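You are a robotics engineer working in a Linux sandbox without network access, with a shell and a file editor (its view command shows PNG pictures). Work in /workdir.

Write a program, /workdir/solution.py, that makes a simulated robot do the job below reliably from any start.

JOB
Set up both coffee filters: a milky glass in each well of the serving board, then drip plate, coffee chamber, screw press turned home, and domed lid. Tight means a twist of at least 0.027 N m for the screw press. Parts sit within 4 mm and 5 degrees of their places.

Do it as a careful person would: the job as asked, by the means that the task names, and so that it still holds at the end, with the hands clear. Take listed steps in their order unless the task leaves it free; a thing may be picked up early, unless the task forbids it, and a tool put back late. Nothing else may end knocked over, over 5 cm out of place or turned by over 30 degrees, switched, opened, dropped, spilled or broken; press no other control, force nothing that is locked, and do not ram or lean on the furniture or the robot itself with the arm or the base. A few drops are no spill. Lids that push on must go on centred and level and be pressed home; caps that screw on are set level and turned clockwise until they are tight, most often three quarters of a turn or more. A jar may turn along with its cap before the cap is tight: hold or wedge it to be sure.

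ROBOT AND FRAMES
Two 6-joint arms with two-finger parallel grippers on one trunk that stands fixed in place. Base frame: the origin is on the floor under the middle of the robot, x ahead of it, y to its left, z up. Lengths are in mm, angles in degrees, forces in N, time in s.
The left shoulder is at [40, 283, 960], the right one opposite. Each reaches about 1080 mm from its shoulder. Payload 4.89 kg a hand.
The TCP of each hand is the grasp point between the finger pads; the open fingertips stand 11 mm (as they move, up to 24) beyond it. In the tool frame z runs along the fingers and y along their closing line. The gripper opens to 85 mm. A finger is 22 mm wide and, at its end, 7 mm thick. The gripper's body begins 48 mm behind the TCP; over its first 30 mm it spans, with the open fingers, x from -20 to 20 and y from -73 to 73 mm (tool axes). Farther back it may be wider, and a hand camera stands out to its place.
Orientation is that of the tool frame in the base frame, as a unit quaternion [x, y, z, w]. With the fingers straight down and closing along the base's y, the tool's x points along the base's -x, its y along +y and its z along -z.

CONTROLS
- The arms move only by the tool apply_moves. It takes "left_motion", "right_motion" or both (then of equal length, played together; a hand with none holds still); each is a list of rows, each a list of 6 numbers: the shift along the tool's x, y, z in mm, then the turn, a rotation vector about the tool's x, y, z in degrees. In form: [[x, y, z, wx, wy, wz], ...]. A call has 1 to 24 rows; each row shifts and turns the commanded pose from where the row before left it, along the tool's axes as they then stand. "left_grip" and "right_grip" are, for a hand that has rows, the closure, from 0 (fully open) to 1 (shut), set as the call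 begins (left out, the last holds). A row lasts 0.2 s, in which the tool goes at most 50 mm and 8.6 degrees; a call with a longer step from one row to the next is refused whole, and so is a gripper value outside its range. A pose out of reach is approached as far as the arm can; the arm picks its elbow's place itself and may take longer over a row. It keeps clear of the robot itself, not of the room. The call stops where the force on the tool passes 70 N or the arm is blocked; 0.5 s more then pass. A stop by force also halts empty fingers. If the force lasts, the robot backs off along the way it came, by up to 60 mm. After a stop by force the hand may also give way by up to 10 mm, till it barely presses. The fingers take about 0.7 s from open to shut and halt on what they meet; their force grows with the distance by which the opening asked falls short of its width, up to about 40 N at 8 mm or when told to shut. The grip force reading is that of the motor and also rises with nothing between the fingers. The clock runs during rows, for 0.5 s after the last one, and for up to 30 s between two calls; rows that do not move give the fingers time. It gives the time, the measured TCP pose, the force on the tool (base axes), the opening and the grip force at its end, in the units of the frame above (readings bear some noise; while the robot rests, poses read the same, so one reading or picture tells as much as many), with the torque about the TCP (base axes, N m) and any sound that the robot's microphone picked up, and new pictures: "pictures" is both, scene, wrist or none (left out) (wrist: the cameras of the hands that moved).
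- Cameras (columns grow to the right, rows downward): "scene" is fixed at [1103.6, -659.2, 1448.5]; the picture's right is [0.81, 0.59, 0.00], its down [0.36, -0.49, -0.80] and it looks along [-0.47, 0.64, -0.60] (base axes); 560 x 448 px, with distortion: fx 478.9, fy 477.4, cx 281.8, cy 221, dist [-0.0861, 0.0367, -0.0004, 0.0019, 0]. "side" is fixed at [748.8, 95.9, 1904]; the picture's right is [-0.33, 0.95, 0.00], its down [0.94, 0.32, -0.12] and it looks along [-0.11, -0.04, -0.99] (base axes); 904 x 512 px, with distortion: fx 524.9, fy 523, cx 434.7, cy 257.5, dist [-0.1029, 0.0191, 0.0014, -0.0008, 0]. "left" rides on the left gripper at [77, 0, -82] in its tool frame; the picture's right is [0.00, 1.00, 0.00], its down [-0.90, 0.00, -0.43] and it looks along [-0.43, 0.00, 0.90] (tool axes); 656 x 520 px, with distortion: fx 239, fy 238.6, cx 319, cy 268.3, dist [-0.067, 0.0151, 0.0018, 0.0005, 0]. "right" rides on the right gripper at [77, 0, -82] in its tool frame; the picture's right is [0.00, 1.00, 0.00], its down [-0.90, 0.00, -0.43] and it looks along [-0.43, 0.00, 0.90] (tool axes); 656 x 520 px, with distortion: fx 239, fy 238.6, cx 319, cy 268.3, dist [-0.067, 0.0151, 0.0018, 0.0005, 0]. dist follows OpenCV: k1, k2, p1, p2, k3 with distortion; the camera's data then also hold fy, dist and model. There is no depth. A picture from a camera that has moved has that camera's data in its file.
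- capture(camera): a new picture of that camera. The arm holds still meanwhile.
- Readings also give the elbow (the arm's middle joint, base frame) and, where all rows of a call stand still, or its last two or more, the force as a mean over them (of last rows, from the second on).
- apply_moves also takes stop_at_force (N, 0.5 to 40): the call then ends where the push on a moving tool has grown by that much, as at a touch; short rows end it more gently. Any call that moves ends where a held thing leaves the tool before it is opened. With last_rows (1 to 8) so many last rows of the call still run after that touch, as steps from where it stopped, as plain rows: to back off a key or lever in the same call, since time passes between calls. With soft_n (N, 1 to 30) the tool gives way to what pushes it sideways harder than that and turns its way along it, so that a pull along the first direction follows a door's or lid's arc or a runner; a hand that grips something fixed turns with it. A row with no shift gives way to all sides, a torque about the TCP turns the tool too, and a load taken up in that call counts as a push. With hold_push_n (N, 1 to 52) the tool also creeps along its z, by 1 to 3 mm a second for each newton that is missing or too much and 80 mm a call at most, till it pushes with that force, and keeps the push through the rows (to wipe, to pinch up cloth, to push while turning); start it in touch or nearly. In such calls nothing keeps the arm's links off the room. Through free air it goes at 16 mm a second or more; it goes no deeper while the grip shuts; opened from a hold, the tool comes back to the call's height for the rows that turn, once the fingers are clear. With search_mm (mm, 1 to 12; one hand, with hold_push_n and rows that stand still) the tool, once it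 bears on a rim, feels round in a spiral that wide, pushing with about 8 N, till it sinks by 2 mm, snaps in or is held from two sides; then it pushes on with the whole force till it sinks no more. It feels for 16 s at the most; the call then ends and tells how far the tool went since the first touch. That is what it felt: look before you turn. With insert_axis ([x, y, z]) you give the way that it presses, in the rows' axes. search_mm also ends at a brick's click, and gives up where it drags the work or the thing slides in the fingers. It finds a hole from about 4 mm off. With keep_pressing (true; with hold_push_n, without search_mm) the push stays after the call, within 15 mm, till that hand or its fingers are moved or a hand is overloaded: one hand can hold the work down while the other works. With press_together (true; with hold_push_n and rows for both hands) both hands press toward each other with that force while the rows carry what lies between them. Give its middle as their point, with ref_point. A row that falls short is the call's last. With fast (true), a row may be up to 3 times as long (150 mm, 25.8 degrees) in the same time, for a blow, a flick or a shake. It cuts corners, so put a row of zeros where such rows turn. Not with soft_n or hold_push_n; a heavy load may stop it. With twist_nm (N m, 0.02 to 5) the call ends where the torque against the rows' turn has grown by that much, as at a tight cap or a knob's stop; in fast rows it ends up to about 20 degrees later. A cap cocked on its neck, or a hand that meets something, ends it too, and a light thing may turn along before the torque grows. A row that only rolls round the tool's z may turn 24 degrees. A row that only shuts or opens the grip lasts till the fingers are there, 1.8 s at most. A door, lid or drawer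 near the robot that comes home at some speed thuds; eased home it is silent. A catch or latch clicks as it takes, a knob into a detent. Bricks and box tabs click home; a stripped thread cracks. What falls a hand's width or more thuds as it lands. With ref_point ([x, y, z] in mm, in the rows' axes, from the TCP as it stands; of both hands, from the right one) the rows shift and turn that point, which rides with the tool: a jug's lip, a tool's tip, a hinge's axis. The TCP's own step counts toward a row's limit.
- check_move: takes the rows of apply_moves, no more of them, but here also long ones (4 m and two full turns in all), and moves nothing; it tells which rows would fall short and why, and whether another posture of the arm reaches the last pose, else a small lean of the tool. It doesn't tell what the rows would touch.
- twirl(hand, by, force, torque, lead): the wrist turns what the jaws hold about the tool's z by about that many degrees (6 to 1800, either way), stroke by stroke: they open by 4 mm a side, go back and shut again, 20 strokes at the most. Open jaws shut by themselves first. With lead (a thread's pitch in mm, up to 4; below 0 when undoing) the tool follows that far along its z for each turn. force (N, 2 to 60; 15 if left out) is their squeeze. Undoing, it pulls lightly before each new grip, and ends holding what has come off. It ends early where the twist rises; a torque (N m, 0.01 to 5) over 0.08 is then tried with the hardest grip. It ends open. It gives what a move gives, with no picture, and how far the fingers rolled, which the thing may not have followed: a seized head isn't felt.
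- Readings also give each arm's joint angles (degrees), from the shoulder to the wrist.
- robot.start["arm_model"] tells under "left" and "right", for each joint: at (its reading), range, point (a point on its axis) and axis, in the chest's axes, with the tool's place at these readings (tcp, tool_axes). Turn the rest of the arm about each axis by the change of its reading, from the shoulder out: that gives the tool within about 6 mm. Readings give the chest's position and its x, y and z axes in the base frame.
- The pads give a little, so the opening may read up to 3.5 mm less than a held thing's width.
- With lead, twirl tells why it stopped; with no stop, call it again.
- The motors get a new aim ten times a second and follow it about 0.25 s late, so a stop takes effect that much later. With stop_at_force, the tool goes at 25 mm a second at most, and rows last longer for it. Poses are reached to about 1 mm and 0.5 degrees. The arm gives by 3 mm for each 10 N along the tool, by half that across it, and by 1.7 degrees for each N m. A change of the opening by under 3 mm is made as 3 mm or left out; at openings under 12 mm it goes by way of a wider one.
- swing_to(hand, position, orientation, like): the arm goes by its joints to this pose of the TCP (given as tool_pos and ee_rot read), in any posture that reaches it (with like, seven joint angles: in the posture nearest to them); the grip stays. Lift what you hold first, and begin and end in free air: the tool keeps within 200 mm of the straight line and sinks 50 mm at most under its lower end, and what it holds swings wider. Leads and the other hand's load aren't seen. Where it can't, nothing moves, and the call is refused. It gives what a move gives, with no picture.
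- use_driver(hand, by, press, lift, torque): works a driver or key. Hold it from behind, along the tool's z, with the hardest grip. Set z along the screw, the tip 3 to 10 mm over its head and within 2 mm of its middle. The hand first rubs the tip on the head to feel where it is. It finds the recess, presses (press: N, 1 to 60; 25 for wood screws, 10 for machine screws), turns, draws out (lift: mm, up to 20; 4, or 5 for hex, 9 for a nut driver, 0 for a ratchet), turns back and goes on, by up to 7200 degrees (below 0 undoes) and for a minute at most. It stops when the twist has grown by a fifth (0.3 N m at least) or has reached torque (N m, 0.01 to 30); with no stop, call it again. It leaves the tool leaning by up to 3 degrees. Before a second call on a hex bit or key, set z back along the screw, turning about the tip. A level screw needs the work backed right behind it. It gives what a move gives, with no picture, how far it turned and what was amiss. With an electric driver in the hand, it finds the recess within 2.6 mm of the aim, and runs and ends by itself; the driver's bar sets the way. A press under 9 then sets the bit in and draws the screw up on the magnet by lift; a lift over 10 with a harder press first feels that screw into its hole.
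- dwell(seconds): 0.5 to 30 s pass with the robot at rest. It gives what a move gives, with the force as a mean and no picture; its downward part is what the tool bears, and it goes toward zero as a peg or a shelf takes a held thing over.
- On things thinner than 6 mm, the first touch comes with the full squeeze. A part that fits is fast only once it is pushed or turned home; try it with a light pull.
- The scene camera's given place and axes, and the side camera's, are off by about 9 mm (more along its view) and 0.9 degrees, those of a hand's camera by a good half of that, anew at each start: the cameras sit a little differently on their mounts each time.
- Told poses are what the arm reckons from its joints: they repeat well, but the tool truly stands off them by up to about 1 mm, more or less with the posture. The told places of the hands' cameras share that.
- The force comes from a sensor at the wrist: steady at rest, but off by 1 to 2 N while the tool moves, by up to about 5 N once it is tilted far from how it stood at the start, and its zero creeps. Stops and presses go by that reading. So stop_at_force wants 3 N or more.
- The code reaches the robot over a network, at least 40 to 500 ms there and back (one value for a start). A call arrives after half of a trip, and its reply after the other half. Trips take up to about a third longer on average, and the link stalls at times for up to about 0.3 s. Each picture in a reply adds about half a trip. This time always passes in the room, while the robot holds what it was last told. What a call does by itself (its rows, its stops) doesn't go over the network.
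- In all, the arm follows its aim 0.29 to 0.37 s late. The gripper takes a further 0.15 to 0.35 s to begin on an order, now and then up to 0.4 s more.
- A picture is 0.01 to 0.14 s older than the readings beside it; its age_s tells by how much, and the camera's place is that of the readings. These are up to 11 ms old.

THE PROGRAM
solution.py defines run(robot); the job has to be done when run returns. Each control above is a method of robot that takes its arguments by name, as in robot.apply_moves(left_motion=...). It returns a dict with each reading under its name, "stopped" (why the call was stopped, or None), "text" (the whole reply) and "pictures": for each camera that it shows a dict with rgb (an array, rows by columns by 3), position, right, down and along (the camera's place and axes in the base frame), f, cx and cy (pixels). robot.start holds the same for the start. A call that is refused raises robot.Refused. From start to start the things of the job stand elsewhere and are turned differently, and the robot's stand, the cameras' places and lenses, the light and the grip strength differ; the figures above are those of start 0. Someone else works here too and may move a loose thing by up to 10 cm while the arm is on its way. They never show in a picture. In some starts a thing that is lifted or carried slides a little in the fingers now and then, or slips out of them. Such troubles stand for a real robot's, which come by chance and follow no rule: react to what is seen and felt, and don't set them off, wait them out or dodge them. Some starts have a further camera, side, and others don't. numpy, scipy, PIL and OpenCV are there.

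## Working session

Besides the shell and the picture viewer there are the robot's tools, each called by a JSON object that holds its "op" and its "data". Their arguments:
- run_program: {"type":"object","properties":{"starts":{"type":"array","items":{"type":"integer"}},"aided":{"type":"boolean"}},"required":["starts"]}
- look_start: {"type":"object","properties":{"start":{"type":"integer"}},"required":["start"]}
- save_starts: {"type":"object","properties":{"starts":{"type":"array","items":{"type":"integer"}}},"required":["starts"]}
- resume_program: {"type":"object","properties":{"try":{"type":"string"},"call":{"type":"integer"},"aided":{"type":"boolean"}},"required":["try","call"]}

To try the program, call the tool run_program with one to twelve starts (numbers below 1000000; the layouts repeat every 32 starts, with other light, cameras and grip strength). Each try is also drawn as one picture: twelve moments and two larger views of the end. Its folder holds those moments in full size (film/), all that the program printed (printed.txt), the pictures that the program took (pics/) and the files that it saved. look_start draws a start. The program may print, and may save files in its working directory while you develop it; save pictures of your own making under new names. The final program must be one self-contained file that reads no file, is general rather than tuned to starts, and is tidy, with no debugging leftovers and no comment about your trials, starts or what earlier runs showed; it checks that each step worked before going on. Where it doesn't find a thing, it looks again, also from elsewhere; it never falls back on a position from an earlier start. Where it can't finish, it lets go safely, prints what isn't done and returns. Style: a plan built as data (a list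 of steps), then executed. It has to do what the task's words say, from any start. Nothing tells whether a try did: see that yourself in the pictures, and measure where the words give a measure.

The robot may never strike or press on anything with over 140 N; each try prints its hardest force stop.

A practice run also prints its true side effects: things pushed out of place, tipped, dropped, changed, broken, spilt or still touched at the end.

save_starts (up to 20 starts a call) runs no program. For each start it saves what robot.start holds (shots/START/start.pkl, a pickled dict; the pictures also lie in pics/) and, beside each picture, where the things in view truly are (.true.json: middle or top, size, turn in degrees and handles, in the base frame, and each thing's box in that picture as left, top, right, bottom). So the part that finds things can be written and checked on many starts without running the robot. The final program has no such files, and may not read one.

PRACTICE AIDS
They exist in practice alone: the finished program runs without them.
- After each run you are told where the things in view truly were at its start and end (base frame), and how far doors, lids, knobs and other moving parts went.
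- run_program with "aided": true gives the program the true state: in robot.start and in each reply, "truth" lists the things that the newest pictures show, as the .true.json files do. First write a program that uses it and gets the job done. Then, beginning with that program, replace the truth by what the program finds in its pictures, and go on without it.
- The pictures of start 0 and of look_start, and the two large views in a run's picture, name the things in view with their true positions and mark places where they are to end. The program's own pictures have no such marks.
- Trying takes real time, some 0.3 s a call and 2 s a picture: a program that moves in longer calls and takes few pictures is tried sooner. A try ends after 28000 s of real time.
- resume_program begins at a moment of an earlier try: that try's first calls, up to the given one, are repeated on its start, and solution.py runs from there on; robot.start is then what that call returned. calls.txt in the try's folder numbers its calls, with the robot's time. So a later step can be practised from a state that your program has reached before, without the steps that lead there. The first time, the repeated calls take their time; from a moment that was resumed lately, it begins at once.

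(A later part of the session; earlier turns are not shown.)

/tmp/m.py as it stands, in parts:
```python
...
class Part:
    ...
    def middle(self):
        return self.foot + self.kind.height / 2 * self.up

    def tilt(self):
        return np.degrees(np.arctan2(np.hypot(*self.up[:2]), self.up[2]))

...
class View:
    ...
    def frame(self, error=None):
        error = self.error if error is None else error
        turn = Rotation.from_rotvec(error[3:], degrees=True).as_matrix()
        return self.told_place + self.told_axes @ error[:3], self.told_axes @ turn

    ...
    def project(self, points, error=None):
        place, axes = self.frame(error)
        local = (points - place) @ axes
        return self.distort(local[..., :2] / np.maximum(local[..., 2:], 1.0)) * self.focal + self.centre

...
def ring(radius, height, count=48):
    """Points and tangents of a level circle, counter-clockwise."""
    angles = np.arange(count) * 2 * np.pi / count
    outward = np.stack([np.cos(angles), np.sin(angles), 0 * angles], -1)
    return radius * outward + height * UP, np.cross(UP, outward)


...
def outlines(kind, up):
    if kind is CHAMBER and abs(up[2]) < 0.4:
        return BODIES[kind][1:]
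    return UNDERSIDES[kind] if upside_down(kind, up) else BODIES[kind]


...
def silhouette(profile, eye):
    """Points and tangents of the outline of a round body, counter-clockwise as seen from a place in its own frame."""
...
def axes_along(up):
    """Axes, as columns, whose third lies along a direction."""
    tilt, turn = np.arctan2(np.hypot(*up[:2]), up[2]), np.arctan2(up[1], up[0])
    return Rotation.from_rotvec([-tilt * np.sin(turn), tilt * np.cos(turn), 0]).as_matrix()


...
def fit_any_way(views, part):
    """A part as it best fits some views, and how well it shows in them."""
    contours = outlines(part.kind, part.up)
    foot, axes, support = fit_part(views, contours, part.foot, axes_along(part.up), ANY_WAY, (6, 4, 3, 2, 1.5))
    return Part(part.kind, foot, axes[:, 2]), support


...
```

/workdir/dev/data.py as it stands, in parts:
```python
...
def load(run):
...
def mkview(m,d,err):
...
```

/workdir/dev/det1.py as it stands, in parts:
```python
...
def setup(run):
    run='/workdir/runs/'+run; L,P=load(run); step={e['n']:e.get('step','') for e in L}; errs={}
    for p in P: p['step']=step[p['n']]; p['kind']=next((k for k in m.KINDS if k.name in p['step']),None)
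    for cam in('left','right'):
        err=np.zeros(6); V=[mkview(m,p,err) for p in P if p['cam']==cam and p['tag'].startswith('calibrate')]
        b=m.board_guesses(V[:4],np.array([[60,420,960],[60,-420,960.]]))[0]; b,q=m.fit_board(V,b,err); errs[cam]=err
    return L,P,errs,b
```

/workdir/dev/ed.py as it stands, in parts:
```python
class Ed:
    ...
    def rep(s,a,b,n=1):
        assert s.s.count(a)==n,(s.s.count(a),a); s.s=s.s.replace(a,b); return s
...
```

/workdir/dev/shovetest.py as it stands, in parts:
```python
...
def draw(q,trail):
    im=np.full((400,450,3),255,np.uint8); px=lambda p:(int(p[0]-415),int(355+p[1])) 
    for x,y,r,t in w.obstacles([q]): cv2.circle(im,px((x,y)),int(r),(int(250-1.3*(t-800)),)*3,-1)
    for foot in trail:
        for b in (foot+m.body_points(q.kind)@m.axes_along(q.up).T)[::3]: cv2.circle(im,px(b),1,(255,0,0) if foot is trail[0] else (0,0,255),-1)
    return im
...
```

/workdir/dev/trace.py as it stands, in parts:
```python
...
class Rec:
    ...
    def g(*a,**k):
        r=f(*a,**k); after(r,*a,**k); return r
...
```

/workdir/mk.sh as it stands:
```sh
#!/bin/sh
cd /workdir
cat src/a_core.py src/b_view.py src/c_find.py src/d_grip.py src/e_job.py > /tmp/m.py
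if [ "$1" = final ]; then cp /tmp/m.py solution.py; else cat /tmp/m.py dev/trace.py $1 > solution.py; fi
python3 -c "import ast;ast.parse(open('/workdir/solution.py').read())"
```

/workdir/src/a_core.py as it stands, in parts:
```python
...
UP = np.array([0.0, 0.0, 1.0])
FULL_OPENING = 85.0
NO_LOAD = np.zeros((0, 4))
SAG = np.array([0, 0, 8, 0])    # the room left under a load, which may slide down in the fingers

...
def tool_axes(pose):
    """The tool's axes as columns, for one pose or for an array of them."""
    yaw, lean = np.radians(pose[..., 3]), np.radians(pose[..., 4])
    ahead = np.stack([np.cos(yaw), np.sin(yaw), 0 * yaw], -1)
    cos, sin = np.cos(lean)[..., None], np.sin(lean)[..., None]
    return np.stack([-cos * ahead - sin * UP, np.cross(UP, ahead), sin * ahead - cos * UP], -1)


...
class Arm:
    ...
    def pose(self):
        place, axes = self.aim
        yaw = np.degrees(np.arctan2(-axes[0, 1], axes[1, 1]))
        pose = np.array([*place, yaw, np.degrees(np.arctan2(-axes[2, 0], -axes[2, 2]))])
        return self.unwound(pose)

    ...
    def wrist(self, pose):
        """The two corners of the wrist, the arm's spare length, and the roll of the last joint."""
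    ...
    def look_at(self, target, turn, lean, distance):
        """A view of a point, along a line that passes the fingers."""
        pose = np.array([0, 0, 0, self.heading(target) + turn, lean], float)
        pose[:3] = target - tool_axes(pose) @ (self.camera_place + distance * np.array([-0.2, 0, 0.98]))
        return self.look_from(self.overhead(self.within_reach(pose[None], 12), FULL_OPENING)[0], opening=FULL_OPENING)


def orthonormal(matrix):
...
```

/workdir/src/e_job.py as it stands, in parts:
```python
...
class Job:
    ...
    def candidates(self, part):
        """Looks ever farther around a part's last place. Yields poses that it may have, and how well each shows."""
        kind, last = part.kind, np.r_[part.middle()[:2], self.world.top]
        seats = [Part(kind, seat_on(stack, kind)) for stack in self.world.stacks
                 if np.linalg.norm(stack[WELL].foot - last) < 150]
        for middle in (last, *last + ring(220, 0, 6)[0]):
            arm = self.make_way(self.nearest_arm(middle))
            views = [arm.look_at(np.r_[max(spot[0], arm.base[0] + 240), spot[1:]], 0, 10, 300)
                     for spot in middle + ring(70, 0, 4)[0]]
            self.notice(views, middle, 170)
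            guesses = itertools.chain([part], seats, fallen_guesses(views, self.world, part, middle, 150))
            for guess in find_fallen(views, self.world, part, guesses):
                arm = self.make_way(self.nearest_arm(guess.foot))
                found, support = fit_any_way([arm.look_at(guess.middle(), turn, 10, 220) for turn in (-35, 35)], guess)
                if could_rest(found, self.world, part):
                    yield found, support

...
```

```bash
cd /workdir && cat dev/trace.py && cat dev/det1.py && ls runs | tail -30 && cat dev/x_reset.py
```

```text
# ======== development tracing
import pickle, sys, time as _time, traceback
class Rec:
    def __init__(s,robot):
        s.r=robot; s.start=robot.start; s.Refused=robot.Refused; s.log=[]; s.n=0; s.truth=robot.start.get('truth') or []; s.last=robot.start; s.lines=[]; s.step=''
        s.log.append(dict(n=0,name='start',tag='',reply={k:v for k,v in robot.start.items() if k!='pictures'},pics=list(robot.start['pictures'])))
    def say(s,*a,loud=False):
        l='%3d %5.0fs '%(s.n,s.last.get('t',0))+' '.join(str(np.round(x,1)) if isinstance(x,np.ndarray) else '%.2f'%x if isinstance(x,float) else str(x) for x in a); s.lines.append(l)
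        if loud: print(l[:200])
    def __getattr__(s,name):
        def f(**k):
            fr=sys._getframe(); names=[]
            while fr: names.append(fr.f_code.co_name); fr=fr.f_back
            tag='/'.join(n for n in names[::-1] if n in vars(Job) or n in vars(Knob) or n in('look_from','look_at','grip'))
            try: r=getattr(s.r,name)(**k)
            except s.Refused as e: s.say('REFUSED',tag,e,k,loud=True); raise
            s.n+=1
            if 't' in r: s.last=r
            if r.get('pictures'): s.truth=r.get('truth') or []
            s.log.append(dict(n=s.n,name=name,tag=tag,step=s.step,args=k,reply={a:b for a,b in r.items() if a!='pictures'},pics=list(r.get('pictures') or {})))
            extra=[l for l in r['text'].split('\n') if not l.startswith(('t:','left','right','chest','taken','stopped in row'))]
            st=r.get('stopped'); usual=st and ('as much as was asked' in st or 'amount asked' in st)
            if extra or (st and not (usual and ('lower' in tag or 'turn_until' in tag or 'put_aside' in tag))): s.say('!!',tag,st,extra,loud=True)
            if 'turn_until' in tag and 'twist_nm' in k:
                sd='left' if 'left_motion' in k else 'right'; s.say('    stroke',r[sd+'_tool_pos'],r[sd+'_contact_force'],r[sd+'_joint angles'][6],bool(st))
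            return r
        return f
    def near(s,name,foot,h):
        T=[t for t in s.truth if t['name']==name]
        if not T: return None,None
        t=min(T,key=lambda t:np.linalg.norm(np.array(t['centre'])-foot-[0,0,h/2])); return np.array(t['centre'])-[0,0,h/2],t['tilt']
R=None
def _wrap(owner,name,after):
    f=getattr(owner,name) if owner else globals()[name]
    def g(*a,**k):
        r=f(*a,**k); after(r,*a,**k); return r
    if owner: setattr(owner,name,g)
    else: globals()[name]=g
def _cmp(kind,foot):
    t,tilt=R.near(kind.name,foot,kind.height); return ('',) if t is None else ('err',foot-t,'tilt',tilt)
_wrap(None,'fit_board',lambda r,v,b,e=None:R.say('board',r[0],r[1],'' if e is None else np.array(e)))
_wrap(None,'find_again',lambda r,v,k,f,reach=0:R.say('   again',k.name,None,f,*_cmp(k,f),loud=True) if r is None else R.say('   again',k.name,r,'moved',(r-f)[:2],*_cmp(k,r)))
_wrap(None,'find_askew',lambda r,v,p:R.say('   askew',p.kind.name,*((r[0],r[1]*57.3,*_cmp(p.kind,r[0])) if r else (None,)),loud=True))
_wrap(None,'find_press',lambda r,v,c:R.say('   press height',*((None,) if r is None else (float(r[2]-c[2]),*_cmp(PRESS,r))),loud=r is None))
_wrap(None,'best_stroke',lambda r,*a:R.say('   stroke',r[0].side,*r[1:]))
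_wrap(Job,'take_stock',lambda r,j:[R.say('   part',p.kind.name,p.foot) for p in j.world.loose]+[R.say('   clutter',c) for c in j.world.clutter])
_wrap(Job,'reach_for',lambda r,j,g,wary:R.say('  reach',r,g.arm.side,'cost',float(g.cost),g.pose(),loud=not r))
_wrap(Job,'search',lambda r,j,p:R.say('  searched',p.kind.name,p.middle(),float(p.tilt()),*_cmp(p.kind,p.middle()-p.kind.height/2*UP),loud=True))
_wrap(None,'fit_any_way',lambda r,v,p:len(v)==2 and R.say('  confirm',p.kind.name,float(r[1]),r[0].middle(),float(r[0].tilt()),loud=r[1]<0.6))
_wrap(None,'best_turnover',lambda r,a,p,s:R.say('  turnover',*((r.arm.side,float(r.cost),r.take,r.put) if r else (None,)),loud=True))
_wrap(None,'best_shove',lambda r,a,p,s:R.say('  shove',r[0].side,r[1],r[2],loud=True))
_wrap(Job,'lower',lambda r,j,seat,yaw,wary:R.say('  lowered',r,j.hold.foot()-seat,'seat',seat,'yaw',float(yaw),loud=not r))
_wrap(Job,'sits_well',lambda r,j,st,p,v,l:R.say('  sits',p.kind.name,r,'off',(p.foot-st[GOES_ON[p.kind]].foot)[:2],'tilt',float(np.degrees(np.arccos(fit_part([v],CONTOURS[p.kind],p.foot,freedoms=NEARLY_LEVEL)[1][2,2]))),'true',*R.near(p.kind.name,p.foot,p.kind.height),loud=not r))
_notice=Job.notice
def _n(j,views,middle,reach):
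    old={p:p.foot for p in j.world.loose}; seen=_notice(j,views,middle,reach)
    for p in seen:
        if np.linalg.norm(p.foot-old[p])>4: R.say('  MOVED',p.kind.name,old[p],p.foot,*_cmp(p.kind,p.foot),loud=True)
    return seen
Job.notice=_n
def _true_seat(h,view):
    place,axes=view.hand; t,tilt=R.near(h.kind.name,place+axes@h.seat[0],h.kind.height)
    return ('',) if t is None else ('true',axes.T@(t-place)-h.first_seat[0],tilt)
def _h0(r,h,g,v):
    h.first_seat=h.seat; ts=_true_seat(h,v); h.true0=ts[1] if len(ts)>1 else np.zeros(3); R.say('   hold',h.seat[0],float(h.lean),'bias',(h.bias+np.zeros((2,3)))[0],float(h.first_support),*ts)
_wrap(Hold,'__init__',_h0)
def _sup(r,h,v):
    ts=_true_seat(h,v)
    if len(ts)>1: ts=('true',ts[1]-h.true0,ts[2])
    R.say('   support',h.kind.name,float(r),*ts,loud=r<0.7 or (len(ts)>1 and (np.linalg.norm(ts[1])>2.8 or ts[2]>2)))
_wrap(Hold,'support',_sup)
_follow=Hold.follow
def _f(h,v):
    old=h.seat; ok=_follow(h,v)
    if h.seat is not old or not ok: R.say('   SLID',ok,(h.seat-h.first_seat)[0],(h.seat-h.first_seat)[1]*57.3,float(h.measure(v,h.seat,0.1)[1]/h.first_support),loud=True)
    return ok
Hold.follow=_f
_wrap(Knob,'twist',lambda r,k:R.say('    twist %.3f'%r,'push',k.arm.read('contact_force')[2],'yaw',float(k.yaw),'z',k.arm.read('tool_pos')[2]))
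_wrap(Knob,'tighten',lambda r,k,p:R.say('   tighten',r,'turned',int(k.turned),[l.split()[3] for l in R.lines[-7:] if 'twist' in l],loud=True))
_make_plan=make_plan
def make_plan():
    def traced(s):
        def act(job,*a):
            R.step=s.title; R.say('==',s.title); t=_time.process_time(); s.action(job,*a); R.say('   cpu',_time.process_time()-t)
        return Step(s.title,act,s.arguments)
    return [traced(s) for s in _make_plan()]
_run=run
def run(robot):
    global R
    R=Rec(robot); np.set_printoptions(suppress=True,linewidth=200)
    try: _run(R)
    except Exception: R.say(traceback.format_exc()); raise
    finally:
        import resource; R.say('max rss MB',resource.getrusage(0).ru_maxrss//1024,'cpu',_time.process_time())
        pickle.dump(R.log,open('log.pkl','wb')); open('trace.txt','w').write('\n'.join(R.lines)+'\n')
import sys,time,re; sys.path[:0]=['/workdir/dev','/tmp']
from data import *; from mont import mont
import m; np.set_printoptions(suppress=True,precision=2,linewidth=200)
def tfoot(t): return np.array([t['centre'][0],t['centre'][1],t['foot_top_z'][0]],float)
def setup(run):
    run='/workdir/runs/'+run; L,P=load(run); step={e['n']:e.get('step','') for e in L}; errs={}
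    for p in P: p['step']=step[p['n']]; p['kind']=next((k for k in m.KINDS if k.name in p['step']),None)
    for cam in('left','right'):
        err=np.zeros(6); V=[mkview(m,p,err) for p in P if p['cam']==cam and p['tag'].startswith('calibrate')]
        b=m.board_guesses(V[:4],np.array([[60,420,960],[60,-420,960.]]))[0]; b,q=m.fit_board(V,b,err); errs[cam]=err
    return L,P,errs,b
032_start36
032_start37
032_start38
032_start39
032_start42
033_start40
033_start42
034_start40
035_start40
036_start41
036_start43
036_start44
036_start45
036_start46
036_start47
037_start36
037_start46
037_start47
038_start64
038_start65
038_start66
038_start67
039_start64
039_start65
040_start65
041_start65
042_start65
043_start64
043_start65
043_start66


_once=set(); _sw=Job.sits_well; _low=Job.lower; _sp=Job.set_part; _bt=best_turnover
def _first(key):
    if key in _once: return False
    _once.add(key); R.say('PRACTICE',key,loud=True); return True
def _s(j,stack,part,view,leeway):
    ok=_sw(j,stack,part,view,leeway)
    return False if part.kind is PRESS and stack is j.world.stacks[1] and _first('press not seen') else ok
def _lo(j,seat,yaw,wary):
    h=j.hold
    if h.kind is LID and _first('lid dropped beside'):
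        a,b=j.world.wells(); side=np.cross(UP,b-a)/116; side*=np.sign(side@(np.mean(j.world.places,0)-a))
        h.arm.travel(hand_at(seat+42*side+18*UP,h.offset,yaw,h.lean)); h.arm.grip(40); h.make_sure()
    ok=_low(j,seat,yaw,wary)
    if h.kind is PRESS and _first('press let go in the chamber'): h.arm.grip(26); h.make_sure()
    return ok
def _p(j,kind,well):
    _sp(j,kind,well); stack=j.world.stacks[well]
    if kind is PLATE and well==1 and _first('plate taken off'):
        part=stack.pop(PLATE); old=part.foot; j.world.loose.append(part); j.pick(part,stack); j.put_aside()
        j.world.loose.remove(part); part.foot=old; stack[PLATE]=part
def best_turnover(a,p,s):
    return None if _first('shove first') else _bt(a,p,s)
Job.sits_well=_s; Job.lower=_lo; Job.set_part=_p
```

```bash
cd /workdir && cat dev/data.py && cat > /tmp/elb.py <<'E'
import sys,glob,pickle; sys.path[:0]=['/workdir/dev','/tmp']
import numpy as np, m
np.set_printoptions(suppress=True,precision=1,linewidth=200)
rows=[]
for f in sorted(glob.glob('/workdir/runs/0[234]*/log.pkl')):
    L=pickle.load(open(f,'rb')); st=L[0]['reply']
    if 'arm_model' not in st: continue
    for e in L[1:]:
        r=e['reply']
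        if 'left_elbow' not in r: continue
        for sd in('left','right'):
            if sd+'_motion' not in e.get('args',{}): continue
            base=np.array(st['arm_model'][sd]['point'][0])+st['chest position']
            p=np.array(r[sd+'_tool_pos']); ax=m.Rotation.from_quat(r[sd+'_ee_rot']).as_matrix()
            outer=p-ax[:,2]*250
            rows.append((f.split('/')[-2],e['n'],e['tag'],sd,np.linalg.norm((outer-base)[:2]),outer[2]-base[2],r[sd+'_elbow'][0],r[sd+'_elbow'][1],r[sd+'_elbow'][2],np.linalg.norm((p-base)[:2]),p,base,r[sd+'_joint angles']))
rows.sort(key=lambda r:r[6])
for r in rows[:25]: print(r[0],r[1],r[2][-30:],r[3],'d %.0f h %.0f elbow %.0f %.0f %.0f tcpd %.0f'%r[4:10],r[10],r[11])
A=np.array([r[4:10] for r in rows])
for lo in range(100,500,30):
    s=(A[:,0]>=lo)&(A[:,0]<lo+30)
    if s.any(): print(lo,s.sum(),A[s,2].min(),A[s,2].max(),A[s,1].min(),A[s,1].max())
E
./mk.sh; python3 /tmp/elb.py
```

```text
import pickle,json,cv2,numpy as np,glob,os
def load(run):
    L=pickle.load(open(f'{run}/log.pkl','rb')); out=[]
    files={c:sorted(glob.glob(f'{run}/pics/*_{c}.png'),key=lambda f:int(os.path.basename(f).split('_')[0])) for c in('left','right','scene','side')}
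    last=L[0]['reply']
    for i,e in enumerate(L):
        if 'left_tool_pos' in e['reply']: last=e['reply']
        for cam in e['pics']:
            if not files[cam]: continue
            f=files[cam].pop(0)[:-4]
            out.append(dict(n=e['n'],tag=e['tag'],cam=cam,file=f,truth=e['reply'].get('truth'),reply=last))
    return L,out
def picture(d):
    j=json.load(open(d['file']+'.json')); j['rgb']=cv2.imread(d['file']+'.png')[...,::-1].copy(); return j
def mkview(m,d,err):
    from scipy.spatial.transform import Rotation
    v=m.View(picture(d),err)
    if d['cam'] in('left','right'):
        r=d['reply']; c=d['cam']
        a=np.radians(25.5); N=np.array([[0,1,0],[-np.cos(a),0,-np.sin(a)],[-np.sin(a),0,np.cos(a)]]).T
        A=v.told_axes@N.T; v.hand=v.told_place-A@[76.9,0,-81.1],A
        v.cover(m.hand_balls(r[c+'_grip_width']))
    v.d=d
    return v
def draw(v,pts,col,im=None,sc=1):
    if im is None: im=cv2.resize((v.rgb*(0.5+0.5*v.clear[...,None])).astype(np.uint8),None,fx=sc,fy=sc,interpolation=cv2.INTER_CUBIC)
    for p in v.project(pts):
        if abs(p).max()<3000: cv2.circle(im,(int(((p[0]+.5)*sc-.5)*16),int(((p[1]+.5)*sc-.5)*16)),12,col,-1,cv2.LINE_AA,4)
    return im
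039_start64 240 h/candidates/look_at/look_from left d 209 h 301 elbow -256 329 1230 tcpd 244 [ 291.2  341.4 1014.1] [ 60.  420.1 959.9]
043_start65 511 h/candidates/look_at/look_from right d 227 h 297 elbow -245 -427 1256 tcpd 265 [ 281.1 -274.6 1011.2] [  60.2 -420.2  960.1]
039_start64 194 h/candidates/look_at/look_from left d 233 h 300 elbow -232 364 1264 tcpd 269 [ 312.5  326.8 1014. ] [ 60.  420.1 959.9]
028_start1 51 nd_up/search/look_at/look_from right d 241 h 298 elbow -225 -456 1274 tcpd 280 [ 281.  -248.4 1012.5] [  59.9 -420.1  960.2]
043_start65 510 h/candidates/look_at/look_from right d 264 h 299 elbow -189 -485 1299 tcpd 302 [ 281.4 -214.6 1012.3] [  60.2 -420.2  960.1]
028_start1 52 nd_up/search/look_at/look_from right d 271 h 299 elbow -185 -389 1306 tcpd 309 [ 350.6 -314.1 1013.3] [  59.9 -420.1  960.2]
039_start64 239 h/candidates/look_at/look_from left d 265 h 299 elbow -171 311 1300 tcpd 303 [ 362.9  407.4 1012.9] [ 60.  420.1 959.9]
039_start64 241 h/candidates/look_at/look_from left d 293 h 299 elbow -157 421 1325 tcpd 333 [ 360.7  275.9 1012.8] [ 60.  420.1 959.9]
025_start1 142 nd_up/search/look_at/look_from right d 286 h 299 elbow -153 -500 1319 tcpd 324 [ 282.6 -184.7 1012.7] [  59.9 -420.1  960.2]
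039_start64 193 h/candidates/look_at/look_from left d 286 h 299 elbow -151 338 1320 tcpd 326 [ 384.4  393.  1013.3] [ 60.  420.1 959.9]
039_start65 467 h/candidates/look_at/look_from right d 295 h 298 elbow -151 -375 1326 tcpd 333 [ 384.2 -341.9 1012. ] [  60.2 -420.2  960.1]
025_start1 143 nd_up/search/look_at/look_from right d 299 h 298 elbow -150 -438 1329 tcpd 338 [ 351.9 -249.4 1012.5] [  59.9 -420.1  960.2]
043_start65 508 h/candidates/look_at/look_from right d 296 h 299 elbow -149 -465 1327 tcpd 335 [ 324.1 -214.3 1013. ] [  60.2 -420.2  960.1]
043_start65 458 h/candidates/look_at/look_from right d 303 h 298 elbow -144 -403 1333 tcpd 343 [ 382.7 -302.1 1012.3] [  60.2 -420.2  960.1]
039_start65 462 h/candidates/look_at/look_from right d 303 h 298 elbow -143 -451 1332 tcpd 343 [ 344.9 -229.5 1012.2] [  60.2 -420.2  960.1]
025_start1 158 nd_up/search/look_at/look_from right d 309 h 300 elbow -134 -455 1337 tcpd 349 [ 346.1 -221.2 1013.7] [  59.9 -420.1  960.2]
039_start65 461 h/candidates/look_at/look_from right d 301 h 299 elbow -130 -504 1331 tcpd 339 [ 282.9 -164.1 1012.3] [  60.2 -420.2  960.1]
025_start1 157 nd_up/search/look_at/look_from right d 304 h 298 elbow -124 -506 1334 tcpd 345 [ 281.5 -156.  1012.1] [  59.9 -420.1  960.2]
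039_start64 195 h/candidates/look_at/look_from left d 319 h 299 elbow -124 426 1343 tcpd 360 [ 383.2  261.2 1013.1] [ 60.  420.1 959.9]
025_start1 129 nd_up/search/look_at/look_from right d 312 h 299 elbow -122 -486 1338 tcpd 350 [ 310.8 -175.4 1012.7] [  59.9 -420.1  960.2]
028_start1 39 nd_up/search/look_at/look_from left d 320 h 300 elbow -120 458 1343 tcpd 359 [ 351.   209.6 1013.5] [ 59.9 419.9 960.2]
043_start66 627 h/candidates/look_at/look_from right d 322 h 303 elbow -117 -385 1345 tcpd 363 [ 414.6 -340.  1016.5] [  60.  -419.9  959.9]
043_start66 623 h/candidates/look_at/look_from right d 317 h 303 elbow -115 -490 1341 tcpd 356 [ 306.4 -162.6 1016.3] [  60.  -419.9  959.9]
025_start1 130 nd_up/search/look_at/look_from right d 327 h 299 elbow -114 -437 1347 tcpd 366 [ 379.3 -240.4 1013.1] [  59.9 -420.1  960.2]
043_start65 509 h/candidates/look_at/look_from right d 312 h 299 elbow -114 -506 1338 tcpd 351 [ 283.2 -148.6 1012.7] [  60.2 -420.2  960.1]
190 1 -255.9 -255.9 300.5508389174589 300.5508389174589
220 3 -245.1 -224.9 297.30408563150957 300.3624343914022
250 3 -189.0 -170.9 298.5562753036437 299.3079171291156
280 11 -156.9 -124.2 297.940311378921 299.7613579316014
310 17 -124.1 -68.8 298.01734491114144 303.32677491945026
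340 76 -93.0 259.0 58.734931573968765 438.49500006999926
370 624 -81.1 164.0 56.666644544438554 439.9975000150001
400 44 -22.0 244.1 54.99019179934521 316.399000117986
430 34 10.1 146.1 108.59800141699554 302.9787838195822
460 55 33.1 289.0 57.689715280651285 311.09549720376367
490 57 70.0 291.1 54.01676187770636 368.84011342351516
```

```bash
cd /workdir && ls runs/043_start65 && tail -40 runs/043_start65/trace.txt | cut -c1-250
```

```text
calls.txt
film
film.png
log.pkl
pics
printed.txt
solution.py
trace.txt
395   985s     twist 0.060 push 10.40 yaw 106.55 z 973.60
397   988s    tighten True turned 2240 ['0.003', '0.080', '0.063', '0.063', '0.060']
405  1001s    again coffee chamber [ 698.4 -151.7  894.5] moved [0.5 1.4] err [-0.6  2.3 -0.5] tilt 0
405  1001s    press height 21.35 err [-0.6  2.3 -0.6] tilt 0
405  1001s    again coffee chamber [ 698.4 -151.7  894.5] moved [0. 0.] err [-0.6  2.3 -0.5] tilt 0
405  1001s    cpu 0.70
405  1001s == set the domed lid of filter 1
407  1008s    again domed lid [478.4 -77.3 799.5] moved [ 1.  -0.3] err [0.4 0.7 0. ] tilt 0
408  1011s    again domed lid [478.3 -77.  799.5] moved [-0.1  0.3] err [0.3 1.  0. ] tilt 0
409  1013s    again domed lid [478.3 -77.1 799.5] moved [-0.  -0.1] err [0.3 0.9 0. ] tilt 0
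409  1013s   reach True left cost 0.00 [478.3 -77.  849.9 -38.1   0. ]
410  1015s    hold [-0.5  1.1 51. ] 0.00 bias [ 0.1  0.  -0.3] 0.73 true [-1.1 -1.2 -1. ] 0
411  1020s    support domed lid 1.02 true [ 0.9 -0.3  0.7] 1
411  1020s    again coffee chamber [ 582.6 -153.5  894.5] moved [ 1.  -0.8] err [-0.4  0.5 -0.5] tilt 0
411  1020s PRACTICE lid dropped beside
413  1024s !! set_part/carry_to/put/grip None ['heard: thud']
414  1026s !! set_part/carry_to/put_aside/release/grip None ['heard: thud, thud']
423  1067s   confirm domed lid 0.40 [ 725.1 -270.5  808.5] 129.65
425  1074s   confirm domed lid 0.32 [ 692.4 -249.9  842.7] 141.58
427  1082s   confirm domed lid 0.48 [710.   -7.7 812.9] 126.23
439  1148s   confirm domed lid 0.26 [703.9 -78.7 826.8] 118.89
441  1156s   confirm domed lid 0.29 [613.2 -80.7 827.5] 117.56
448  1190s   confirm domed lid 0.40 [496.1  78.3 819.7] 114.09
455  1226s   confirm domed lid 0.29 [ 487.1 -254.4  814.6] 127.08
461  1260s   confirm domed lid 0.33 [ 533.9 -296.8  829.7] 115.49
463  1267s   confirm domed lid 0.61 [ 514.5 -157.1  823. ] 114.06
465  1275s   confirm domed lid 0.39 [ 505.3 -344.5  820.7] 128.89
471  1307s   confirm domed lid 0.48 [ 674.4 -313.2  827.8] 130.22
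471  1307s   searched domed lid [ 514.5 -157.1  823. ] 114.06 err [-225.5 -131.1    5. ] tilt 0
471  1307s PRACTICE shove first
471  1307s   shove left [529.2 -90.  847.5 -21.   30. ] [ 496.7 -168.5  847.5  -21.    30. ]
485  1365s   confirm domed lid 0.49 [ 524.  -170.4  822.2] 124.94
487  1373s   confirm domed lid 0.42 [ 503.6 -332.7  824.1] 125.63
493  1405s   confirm domed lid 0.47 [ 717.  -274.7  821.1] 113.73
495  1413s   confirm domed lid 0.50 [ 679.7 -295.3  817.9] 119.20
501  1445s   confirm domed lid 0.42 [705.4 -54.  825.6] 115.62
507  1478s   confirm domed lid 0.43 [ 526.3 -168.6  814.6] 124.65
511  1488s !! set_part/carry_to/pick/stand_up/search/candidates/look_at/look_from stopped in row 7 (right hand): the arm was blocked; the commanded pose is now the measured one ['the right upper arm leant on something, up to 27 N', 'stops so far: 1']
512  1490s !! clear_hands/park None ['the right upper arm leant on something, up to 16 N', 'stops so far: 1']
512  1490s max rss MB 463 cpu 287.99
```

```bash
cd /workdir && python3 - <<'E'
import sys; sys.path.insert(0,'dev')
from ed import Ed
with Ed('a_core.py') as e:
    e.rep('''        pose[:3] = target - tool_axes(pose) @ (self.camera_place + distance * np.array([-0.2, 0, 0.98]))
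''','''        pose[:3] = target - tool_axes(pose) @ (self.camera_place + distance * np.array([-0.2, 0, 0.98]))
        ahead, aside, _ = self.wrist(pose)[0] - self.base
        pose[0] += max(0, np.sqrt(max(ELBOW_ROOM ** 2 - aside ** 2, 200 ** 2)) - ahead)
''')
    e.rep('''FULL_OPENING = 85.0
''','''FULL_OPENING = 85.0
ELBOW_ROOM = 340.0    # a wrist that is nearer to its shoulder, in plan, swings the elbow far out behind the robot
''')
with Ed('e_job.py') as e:
    e.rep('''            views = [arm.look_at(np.r_[max(spot[0], arm.base[0] + 240), spot[1:]], 0, 10, 300)
                     for spot in middle + ring(70, 0, 4)[0]]
''','''            views = [arm.look_at(spot, 0, 10, 300) for spot in middle + ring(70, 0, 4)[0]]
''')
E
./mk.sh; grep -c confirm runs/*/trace.txt | grep -v ':0'; cat dev/fallen2.py
```

```text
runs/024_start0/trace.txt:4
runs/024_start4/trace.txt:3
runs/024_start9/trace.txt:5
runs/025_start1/trace.txt:12
runs/025_start2/trace.txt:6
runs/025_start3/trace.txt:3
runs/026_start3/trace.txt:2
runs/027_start3/trace.txt:6
runs/028_start1/trace.txt:5
runs/029_start1/trace.txt:3
runs/030_start2/trace.txt:3
runs/031_start1/trace.txt:3
runs/033_start40/trace.txt:5
runs/033_start42/trace.txt:5
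runs/036_start46/trace.txt:1
runs/038_start64/trace.txt:2
runs/038_start65/trace.txt:11
runs/038_start66/trace.txt:13
runs/038_start67/trace.txt:2
runs/039_start64/trace.txt:20
runs/039_start65/trace.txt:13
runs/043_start64/trace.txt:9
runs/043_start65/trace.txt:21
runs/043_start66/trace.txt:108
import sys; sys.path[:0]=['/workdir/dev']
from det1 import *
import itertools
class Rb: pass
CASES=[('025_start1',115),('025_start1',131),('025_start1',217),('025_start1',414),('025_start2',180),('025_start3',96),('024_start9',149),('025_start2',99),('025_start2',126),('025_start2',153)]
def cases(which):
  cache={}
  if which=='new':
    for run,n in CASES:
      if run not in cache: cache={run:setup(run)}
      L,P,errs,b=cache[run]
      yield run,L,P,errs,b,[p for p in P if p['n']<n and p['tag'].endswith('search/look_at/look_from')][-4:]
  else:
    for run in ['019_start9','021_start0','021_start1','021_start2','021_start3','022_start4','022_start5','022_start6']:
      L,P,errs,b=setup(run); Q=[p for p in P if p['tag'].endswith('look_at/look_from') and p['n']>20 and p['kind']]
      for step,G in itertools.groupby(Q,key=lambda p:p['step']): yield run,L,P,errs,b,list(G)[:4]
if __name__=='__main__':
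  for run,L,P,errs,b,G in cases(sys.argv[1]):
    k=G[0]['kind']; V=[mkview(m,p,errs[p['cam']]) for p in G]
    mid=np.mean([v.on_level([v.centre+[0,-55]],800)[0] for v in V],axis=0); T=[]
    for p in G:
        for t in p['truth']:
            if not any(o['name']==t['name'] and np.linalg.norm(np.array(o['centre'])-t['centre'])<15 for o in T): T.append(t)
    t=min([t for t in T if t['name']==k.name],key=lambda t:np.linalg.norm(t['centre']-mid)-t['tilt'])
    if run=='025_start3': mid=mid+[0,110,0]
    others=[m.Part(kk,tfoot(o)) for o in T for kk in m.KINDS if o['name']==kk.name and o is not t]
    rb=Rb(); rb.start=dict(L[0]['reply'],pictures={q['cam']:picture(q) for q in P if q['n']==0})
    w=m.World(top=b[2]); w.stacks=[{m.WELL:m.Part(m.WELL,x)} for x in m.wells_of(b)]
    A={(o['name'],tuple(np.round(np.array(o['centre'][:2])/30))):o for q in P if q['n']<20 for o in q['truth']}
    w.places=[tfoot(o) for o in A.values() if any(o['name']==kk.name for kk in m.KINDS)]; w.loose=others
    w.clutter=np.array([[*o['centre'][:2],max(o['size'][:2])/2,o['foot_top_z'][1]] for o in A.values() if any(s in o['name'] for s in('bowl','lime plate','juice','dish'))])
    t0=time.time(); S=m.Part(k,mid); F=m.find_fallen(V,w,S,m.fallen_guesses(V,w,S,mid,150))
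    print(run,G[0]['n'],k.name,t['tilt'],['%.0f %s %.2f'%(p.tilt(),np.round(p.middle()-t['centre']),m.fit_any_way(V,p)[1]) for p in F],'%.0fs'%(time.time()-t0),flush=True)
    if not F: continue
    p=F[0]; w.loose=others+[p]; arms=[m.Arm(rb,s,w) for s in('left','right')]
    if p.tilt()>12:
        try: y=m.best_turnover(arms,p,[]); print('     ',y.arm.side,'%.0f'%y.cost,np.round(y.take),y.pitch and round(y.pitch),np.round(y.put))
        except m.Unfinished as e: print('      no way')
```

```bash
cd /workdir && cat > dev/confirm1.py <<'E'
import sys; sys.path[:0]=['/workdir/dev']
from det1 import *
import pickle,glob
out=[]
for tr in sorted(glob.glob('/workdir/runs/*/trace.txt'))[int(sys.argv[1])::2]:
    lines=[l for l in open(tr) if ' confirm ' in l]
    if not lines: continue
    run=tr.split('/')[-2]
    try: L,P,errs,b=setup(run)
    except Exception as e: print(run,'skip',e); continue
    seen=[]
    for l in lines:
        mm=re.match(r'\s*(\d+)\s+\d+s\s+confirm (\w+ \w+) ([\d.]+) \[(.*)\] ([\d.]+)',l)
        if not mm: print('?',l); continue
        n=int(mm[1]); k=next(k for k in m.KINDS if k.name==mm[2]); mid=np.array(mm[4].split(),float); tilt=float(mm[5])
        G=[p for p in P if p['n']<=n][-2:]
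        V=[mkview(m,p,errs[p['cam']]) for p in G]
        fits=[]
        for be in range(0,360,20 if tilt>15 else 120):
            up=np.array([np.sin(np.radians(tilt))*np.cos(np.radians(be)),np.sin(np.radians(tilt))*np.sin(np.radians(be)),np.cos(np.radians(tilt))])
            fits.append(m.fit_any_way(V,m.Part(k,mid-k.height/2*up,up)))
        fits=[f for f in fits if np.linalg.norm(f[0].middle()-mid)<8] or fits
        p,s=max(fits,key=lambda f:f[1])
        T=[t for g in G for t in (g['truth'] or []) if t['name']==k.name]
        t=min(T,key=lambda t:np.linalg.norm(t['centre']-p.middle())) if T else None
        d=np.linalg.norm(t['centre']-p.middle()) if t else 999
        print(run,n,k.name,'rec %s now %.2f'%(mm[3],s),'tilt %.0f'%p.tilt(),'d %.0f'%d,t and t['tilt'],flush=True)
        out.append(dict(run=run,n=n,kind=k.name,G=G,errs=errs,foot=p.foot,up=p.up,s=s,rec=float(mm[3]),d=d,ttilt=t and t['tilt'],top=b[2]))
pickle.dump(out,open('/tmp/confirm%s.pkl'%sys.argv[1],'wb'))
E
(OMP_NUM_THREADS=1 python3 dev/confirm1.py 0 > /tmp/c0.txt 2>&1 &  OMP_NUM_THREADS=1 python3 dev/confirm1.py 1 > /tmp/c1.txt 2>&1; wait); wc -l /tmp/c0.txt /tmp/c1.txt; cat /tmp/c0.txt /tmp/c1.txt | awk '$12<16' | head -100
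```

```text
  178 /tmp/c0.txt
   71 /tmp/c1.txt
  249 total
024_start4 35 milky glass rec 0.84 now 0.83 tilt 87 d 1 87
024_start4 50 milky glass rec 0.68 now 0.67 tilt 87 d 2 87
024_start4 65 milky glass rec 0.87 now 0.88 tilt 0 d 1 0
025_start1 59 drip plate rec 0.93 now 0.94 tilt 0 d 2 0
025_start1 87 drip plate rec 0.93 now 0.93 tilt 1 d 3 0
025_start1 132 coffee chamber rec 0.70 now 0.93 tilt 89 d 2 89
025_start1 145 coffee chamber rec 0.72 now 0.92 tilt 89 d 2 89
025_start1 160 coffee chamber rec 0.74 now 0.64 tilt 1 d 2 0
025_start1 190 coffee chamber rec 0.82 now 0.80 tilt 1 d 2 0
025_start1 218 screw press rec 0.83 now 0.53 tilt 105 d 5 109
025_start1 233 screw press rec 0.87 now 0.88 tilt 1 d 3 0
025_start1 324 screw press rec 0.88 now 0.89 tilt 1 d 2 0
025_start3 64 drip plate rec 0.90 now 0.91 tilt 1 d 0 0
027_start3 skip list index out of range
029_start1 skip list index out of range
031_start1 skip list index out of range
033_start42 48 milky glass rec 0.84 now 0.86 tilt 0 d 1 0
033_start42 92 drip plate rec 0.81 now 0.81 tilt 1 d 1 0
033_start42 132 coffee chamber rec 0.67 now 0.67 tilt 1 d 0 0
033_start42 235 screw press rec 0.87 now 0.88 tilt 0 d 2 0
033_start42 339 domed lid rec 0.91 now 0.91 tilt 0 d 1 0
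043_start66 124 drip plate rec 0.63 now 0.65 tilt 0 d 1 0
043_start66 132 drip plate rec 0.64 now 0.64 tilt 0 d 1 0
043_start66 142 drip plate rec 0.64 now 0.65 tilt 0 d 0 0
043_start66 150 drip plate rec 0.65 now 0.64 tilt 0 d 0 0
043_start66 162 drip plate rec 0.63 now 0.62 tilt 0 d 1 0
043_start66 184 coffee chamber rec 0.62 now 0.64 tilt 2 d 2 0
043_start66 192 coffee chamber rec 0.65 now 0.66 tilt 2 d 2 0
043_start66 454 domed lid rec 0.51 now 0.57 tilt 132 d 1 133
043_start66 500 domed lid rec 0.46 now 0.51 tilt 128 d 12 133
043_start66 508 domed lid rec 0.47 now 0.47 tilt 131 d 1 133
043_start66 582 domed lid rec 0.54 now 0.51 tilt 132 d 2 133
043_start66 600 domed lid rec 0.52 now 0.57 tilt 132 d 1 133
043_start66 702 domed lid rec 0.50 now 0.55 tilt 132 d 1 133
043_start66 710 domed lid rec 0.53 now 0.56 tilt 132 d 1 133
043_start66 726 domed lid rec 0.40 now 0.46 tilt 125 d 3 133
043_start66 732 domed lid rec 0.48 now 0.53 tilt 132 d 2 133
043_start66 764 domed lid rec 0.49 now 0.55 tilt 133 d 1 133
043_start66 780 domed lid rec 0.50 now 0.50 tilt 131 d 1 133
043_start66 826 domed lid rec 0.55 now 0.60 tilt 132 d 1 133
043_start66 836 domed lid rec 0.48 now 0.51 tilt 131 d 1 133
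043_start66 904 domed lid rec 0.46 now 0.47 tilt 131 d 1 132
043_start66 910 domed lid rec 0.53 now 0.54 tilt 132 d 1 132
024_start0 35 milky glass rec 0.74 now 0.74 tilt 87 d 1 87
024_start0 50 milky glass rec 0.85 now 0.85 tilt 0 d 1 0
024_start0 137 screw press rec 0.78 now 0.82 tilt 34 d 1 34
024_start0 152 screw press rec 0.81 now 0.82 tilt 0 d 1 0
024_start9 34 milky glass rec 0.79 now 0.81 tilt 87 d 2 87
024_start9 49 milky glass rec 0.88 now 0.89 tilt 0 d 1 0
024_start9 123 coffee chamber rec 0.73 now 0.66 tilt 1 d 2 0
024_start9 150 screw press rec 0.81 now 0.81 tilt 38 d 1 39
024_start9 165 screw press rec 0.83 now 0.84 tilt 1 d 2 0
025_start2 34 milky glass rec 0.85 now 0.85 tilt 0 d 2 0
025_start2 73 drip plate rec 0.95 now 0.95 tilt 1 d 2 0
025_start2 100 drip plate rec 0.80 now 0.80 tilt 1 d 1 0
025_start2 127 coffee chamber rec 0.72 now 0.69 tilt 2 d 2 0
025_start2 154 coffee chamber rec 0.71 now 0.70 tilt 1 d 1 0
025_start2 181 screw press rec 0.83 now 0.82 tilt 111 d 1 109
026_start3 skip list index out of range
028_start1 skip list index out of range
030_start2 skip list index out of range
033_start40 48 milky glass rec 0.85 now 0.85 tilt 0 d 1 0
033_start40 88 drip plate rec 0.80 now 0.80 tilt 0 d 1 0
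033_start40 128 coffee chamber rec 0.66 now 0.67 tilt 1 d 1 0
033_start40 231 screw press rec 0.88 now 0.88 tilt 1 d 2 0
033_start40 334 domed lid rec 0.91 now 0.91 tilt 0 d 1 0
036_start46 65 drip plate rec 0.88 now 0.88 tilt 1 d 2 0
038_start65 363 screw press rec 0.43 now 0.51 tilt 11 d 13 0
039_start65 426 domed lid rec 0.62 now 0.65 tilt 131 d 4 133
039_start65 448 domed lid rec 0.53 now 0.55 tilt 112 d 10 133
039_start65 464 domed lid rec 0.64 now 0.68 tilt 132 d 2 133
043_start65 140 drip plate rec 0.89 now 0.93 tilt 0 d 2 0
043_start65 157 coffee chamber rec 0.65 now 0.65 tilt 1 d 3 0
```

```bash
cd /workdir && cat dev/mont.py && cat > dev/confirm2.py <<'E'
import sys; sys.path[:0]=['/workdir/dev']
from det1 import *
import pickle
C=pickle.load(open('/tmp/confirm0.pkl','rb'))+pickle.load(open('/tmp/confirm1.pkl','rb'))
def crop(c):
    k=next(k for k in m.KINDS if k.name==c['kind']); ims=[]; p=m.Part(k,c['foot'],c['up'])
    for g in c['G']:
        v=mkview(m,g,c['errs'][g['cam']]); ax=m.axes_along(p.up)
        pts=np.vstack([p.foot+m.silhouette(pr,(v.frame()[0]-p.foot)@ax)[0]@ax.T for pr,_ in m.outlines(k,p.up)])
        x,y=v.project(p.middle()).astype(int); im=draw(v,pts[::2],(255,0,0),sc=2)
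        im=cv2.copyMakeBorder(im,200,200,200,200,cv2.BORDER_CONSTANT)[2*y+100:2*y+300,2*x+100:2*x+300].copy()
        cv2.putText(im,'%s %d %.2f d%.0f'%(c['run'][-2:],c['n'],c['s'],c['d']),(2,12),0,0.45,(255,255,0),1); ims.append(im)
    return np.hstack(ims)
if __name__=='__main__':
    T=[c for c in C if c['d']<5 and c['kind']=='domed lid' and c['ttilt']>20][::2][:6]
    F=sorted([c for c in C if c['d']>25],key=lambda c:-c['s'])[:14]
    ims=[crop(c) for c in T+F]
    cv2.imwrite('/workdir/v/conf.png',np.vstack([np.hstack(ims[i:i+4]) for i in range(0,20,4)])[...,::-1])
E
python3 dev/confirm2.py
```

```text
import cv2,numpy as np
def mont(ims,n,out,scale=1,labels=None):
    ims=[np.ascontiguousarray(i if i.ndim==3 else np.dstack([i]*3)).astype(np.uint8) for i in ims]
    if scale!=1: ims=[cv2.resize(i,None,fx=scale,fy=scale,interpolation=cv2.INTER_CUBIC if scale>1 else cv2.INTER_AREA) for i in ims]
    if labels:
        for i,l in zip(ims,labels): cv2.putText(i,str(l),(3,14),0,0.45,(255,255,0),1)
    H=max(i.shape[0] for i in ims);W=max(i.shape[1] for i in ims)
    ims=[np.pad(i,((0,H-i.shape[0]),(0,W-i.shape[1]),(0,0))) for i in ims]
    while len(ims)%n: ims.append(np.zeros_like(ims[0]))
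    cv2.imwrite(out,np.vstack([np.hstack(ims[k:k+n]) for k in range(0,len(ims),n)])[...,::-1])
```

View /workdir/v/conf.png

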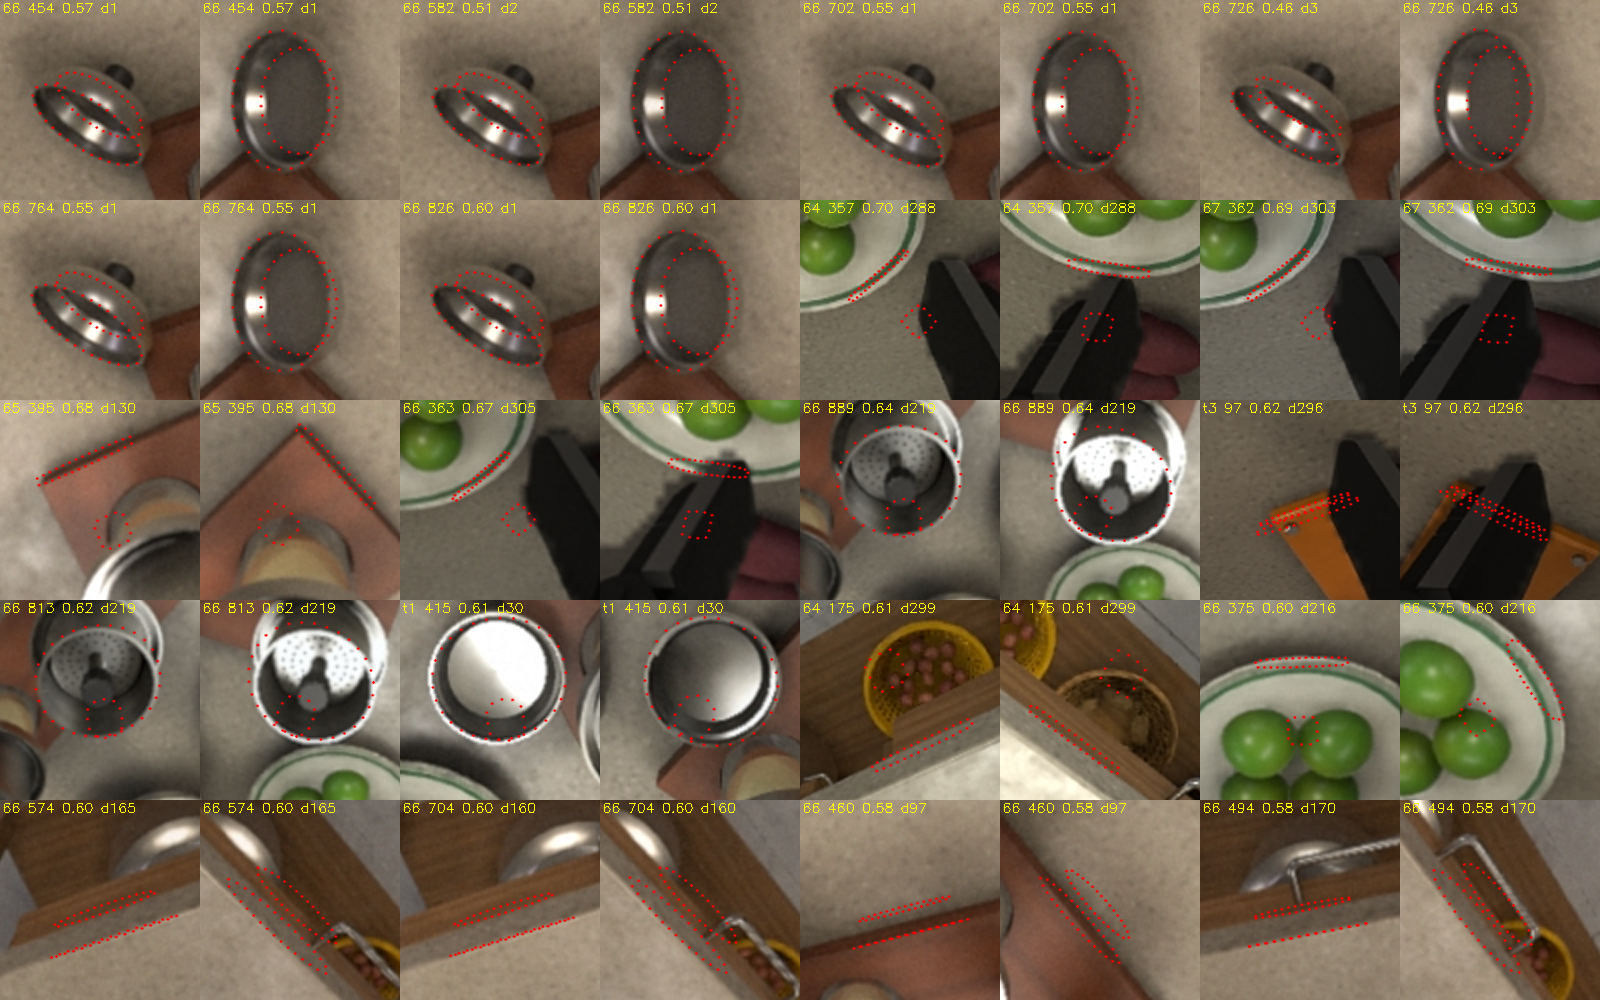

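```bash
cd /workdir && cat > dev/confirm1b.py <<'E'
import sys; sys.path[:0]=['/workdir/dev']
from det1 import *
import pickle,glob
out=[]
for run,parent in (('026_start3','025_start3'),('027_start3','025_start3'),('028_start1','025_start1'),('029_start1','025_start1'),('030_start2','025_start2'),('031_start1','025_start1')):
    _,_,errs,b=setup(parent); L,P=load('/workdir/runs/'+run)
    for l in [l for l in open('/workdir/runs/%s/trace.txt'%run) if ' confirm ' in l]:
        mm=re.match(r'\s*(\d+)\s+\d+s\s+confirm (\w+ \w+) ([\d.]+) \[(.*)\] ([\d.]+)',l)
        n=int(mm[1]); k=next(k for k in m.KINDS if k.name==mm[2]); mid=np.array(mm[4].split(),float); tilt=float(mm[5])
        G=[p for p in P if p['n']<=n][-2:]
        V=[mkview(m,p,errs[p['cam']]) for p in G]; fits=[]
        for be in range(0,360,20 if tilt>15 else 120):
            up=np.array([np.sin(np.radians(tilt))*np.cos(np.radians(be)),np.sin(np.radians(tilt))*np.sin(np.radians(be)),np.cos(np.radians(tilt))])
            fits.append(m.fit_any_way(V,m.Part(k,mid-k.height/2*up,up)))
        fits=[f for f in fits if np.linalg.norm(f[0].middle()-mid)<8] or fits
        p,s=max(fits,key=lambda f:f[1])
        T=[t for g in G for t in (g['truth'] or []) if t['name']==k.name]
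        t=min(T,key=lambda t:np.linalg.norm(t['centre']-p.middle())) if T else None
        d=np.linalg.norm(t['centre']-p.middle()) if t else 999
        print(run,n,k.name,'rec %s now %.2f'%(mm[3],s),'tilt %.0f'%p.tilt(),'d %.0f'%d,t and t['tilt'],flush=True)
        out.append(dict(run=run,n=n,kind=k.name,G=G,errs=errs,foot=p.foot,up=p.up,s=s,rec=float(mm[3]),d=d,ttilt=t and t['tilt'],top=b[2]))
pickle.dump(out,open('/tmp/confirm2.pkl','wb'))
E
ls /tmp/confirm*.pkl /tmp/m.py; python3 dev/confirm1b.py
```

```text
/tmp/confirm0.pkl
/tmp/confirm1.pkl
/tmp/m.py
026_start3 19 drip plate rec 0.57 now 0.58 tilt 172 d 95 180
026_start3 25 drip plate rec 0.57 now 0.78 tilt 180 d 2 180
027_start3 11 drip plate rec 0.44 now 0.47 tilt 125 d 255 0
027_start3 17 drip plate rec 0.60 now 0.61 tilt 38 d 305 180
027_start3 19 drip plate rec 0.49 now 0.53 tilt 130 d 265 0
027_start3 25 drip plate rec 0.47 now 0.51 tilt 173 d 88 180
027_start3 31 drip plate rec 0.78 now 0.79 tilt 179 d 1 180
027_start3 46 drip plate rec 0.88 now 0.89 tilt 0 d 1 0
028_start1 11 domed lid rec 0.95 now 0.88 tilt 176 d 2 180
028_start1 28 domed lid rec 0.35 now 0.35 tilt 119 d 155 133
028_start1 44 domed lid rec 0.43 now 0.66 tilt 130 d 2 133
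028_start1 54 domed lid rec 0.36 now 0.39 tilt 19 d 294 133
028_start1 60 domed lid rec 0.45 now 0.47 tilt 116 d 251 0
029_start1 11 domed lid rec 0.86 now 0.88 tilt 176 d 2 180
029_start1 26 domed lid rec 0.55 now 0.54 tilt 133 d 3 133
029_start1 28 domed lid rec 0.63 now 0.38 tilt 110 d 65 133
030_start2 11 screw press rec 0.82 now 0.83 tilt 111 d 2 109
030_start2 26 screw press rec 0.89 now 0.87 tilt 110 d 2 109
030_start2 43 screw press rec 0.83 now 0.84 tilt 1 d 2 0
031_start1 11 domed lid rec 0.86 now 0.89 tilt 176 d 2 180
031_start1 27 domed lid rec 0.76 now 0.75 tilt 130 d 2 133
031_start1 44 domed lid rec 0.68 now 0.77 tilt 0 d 2 0
```

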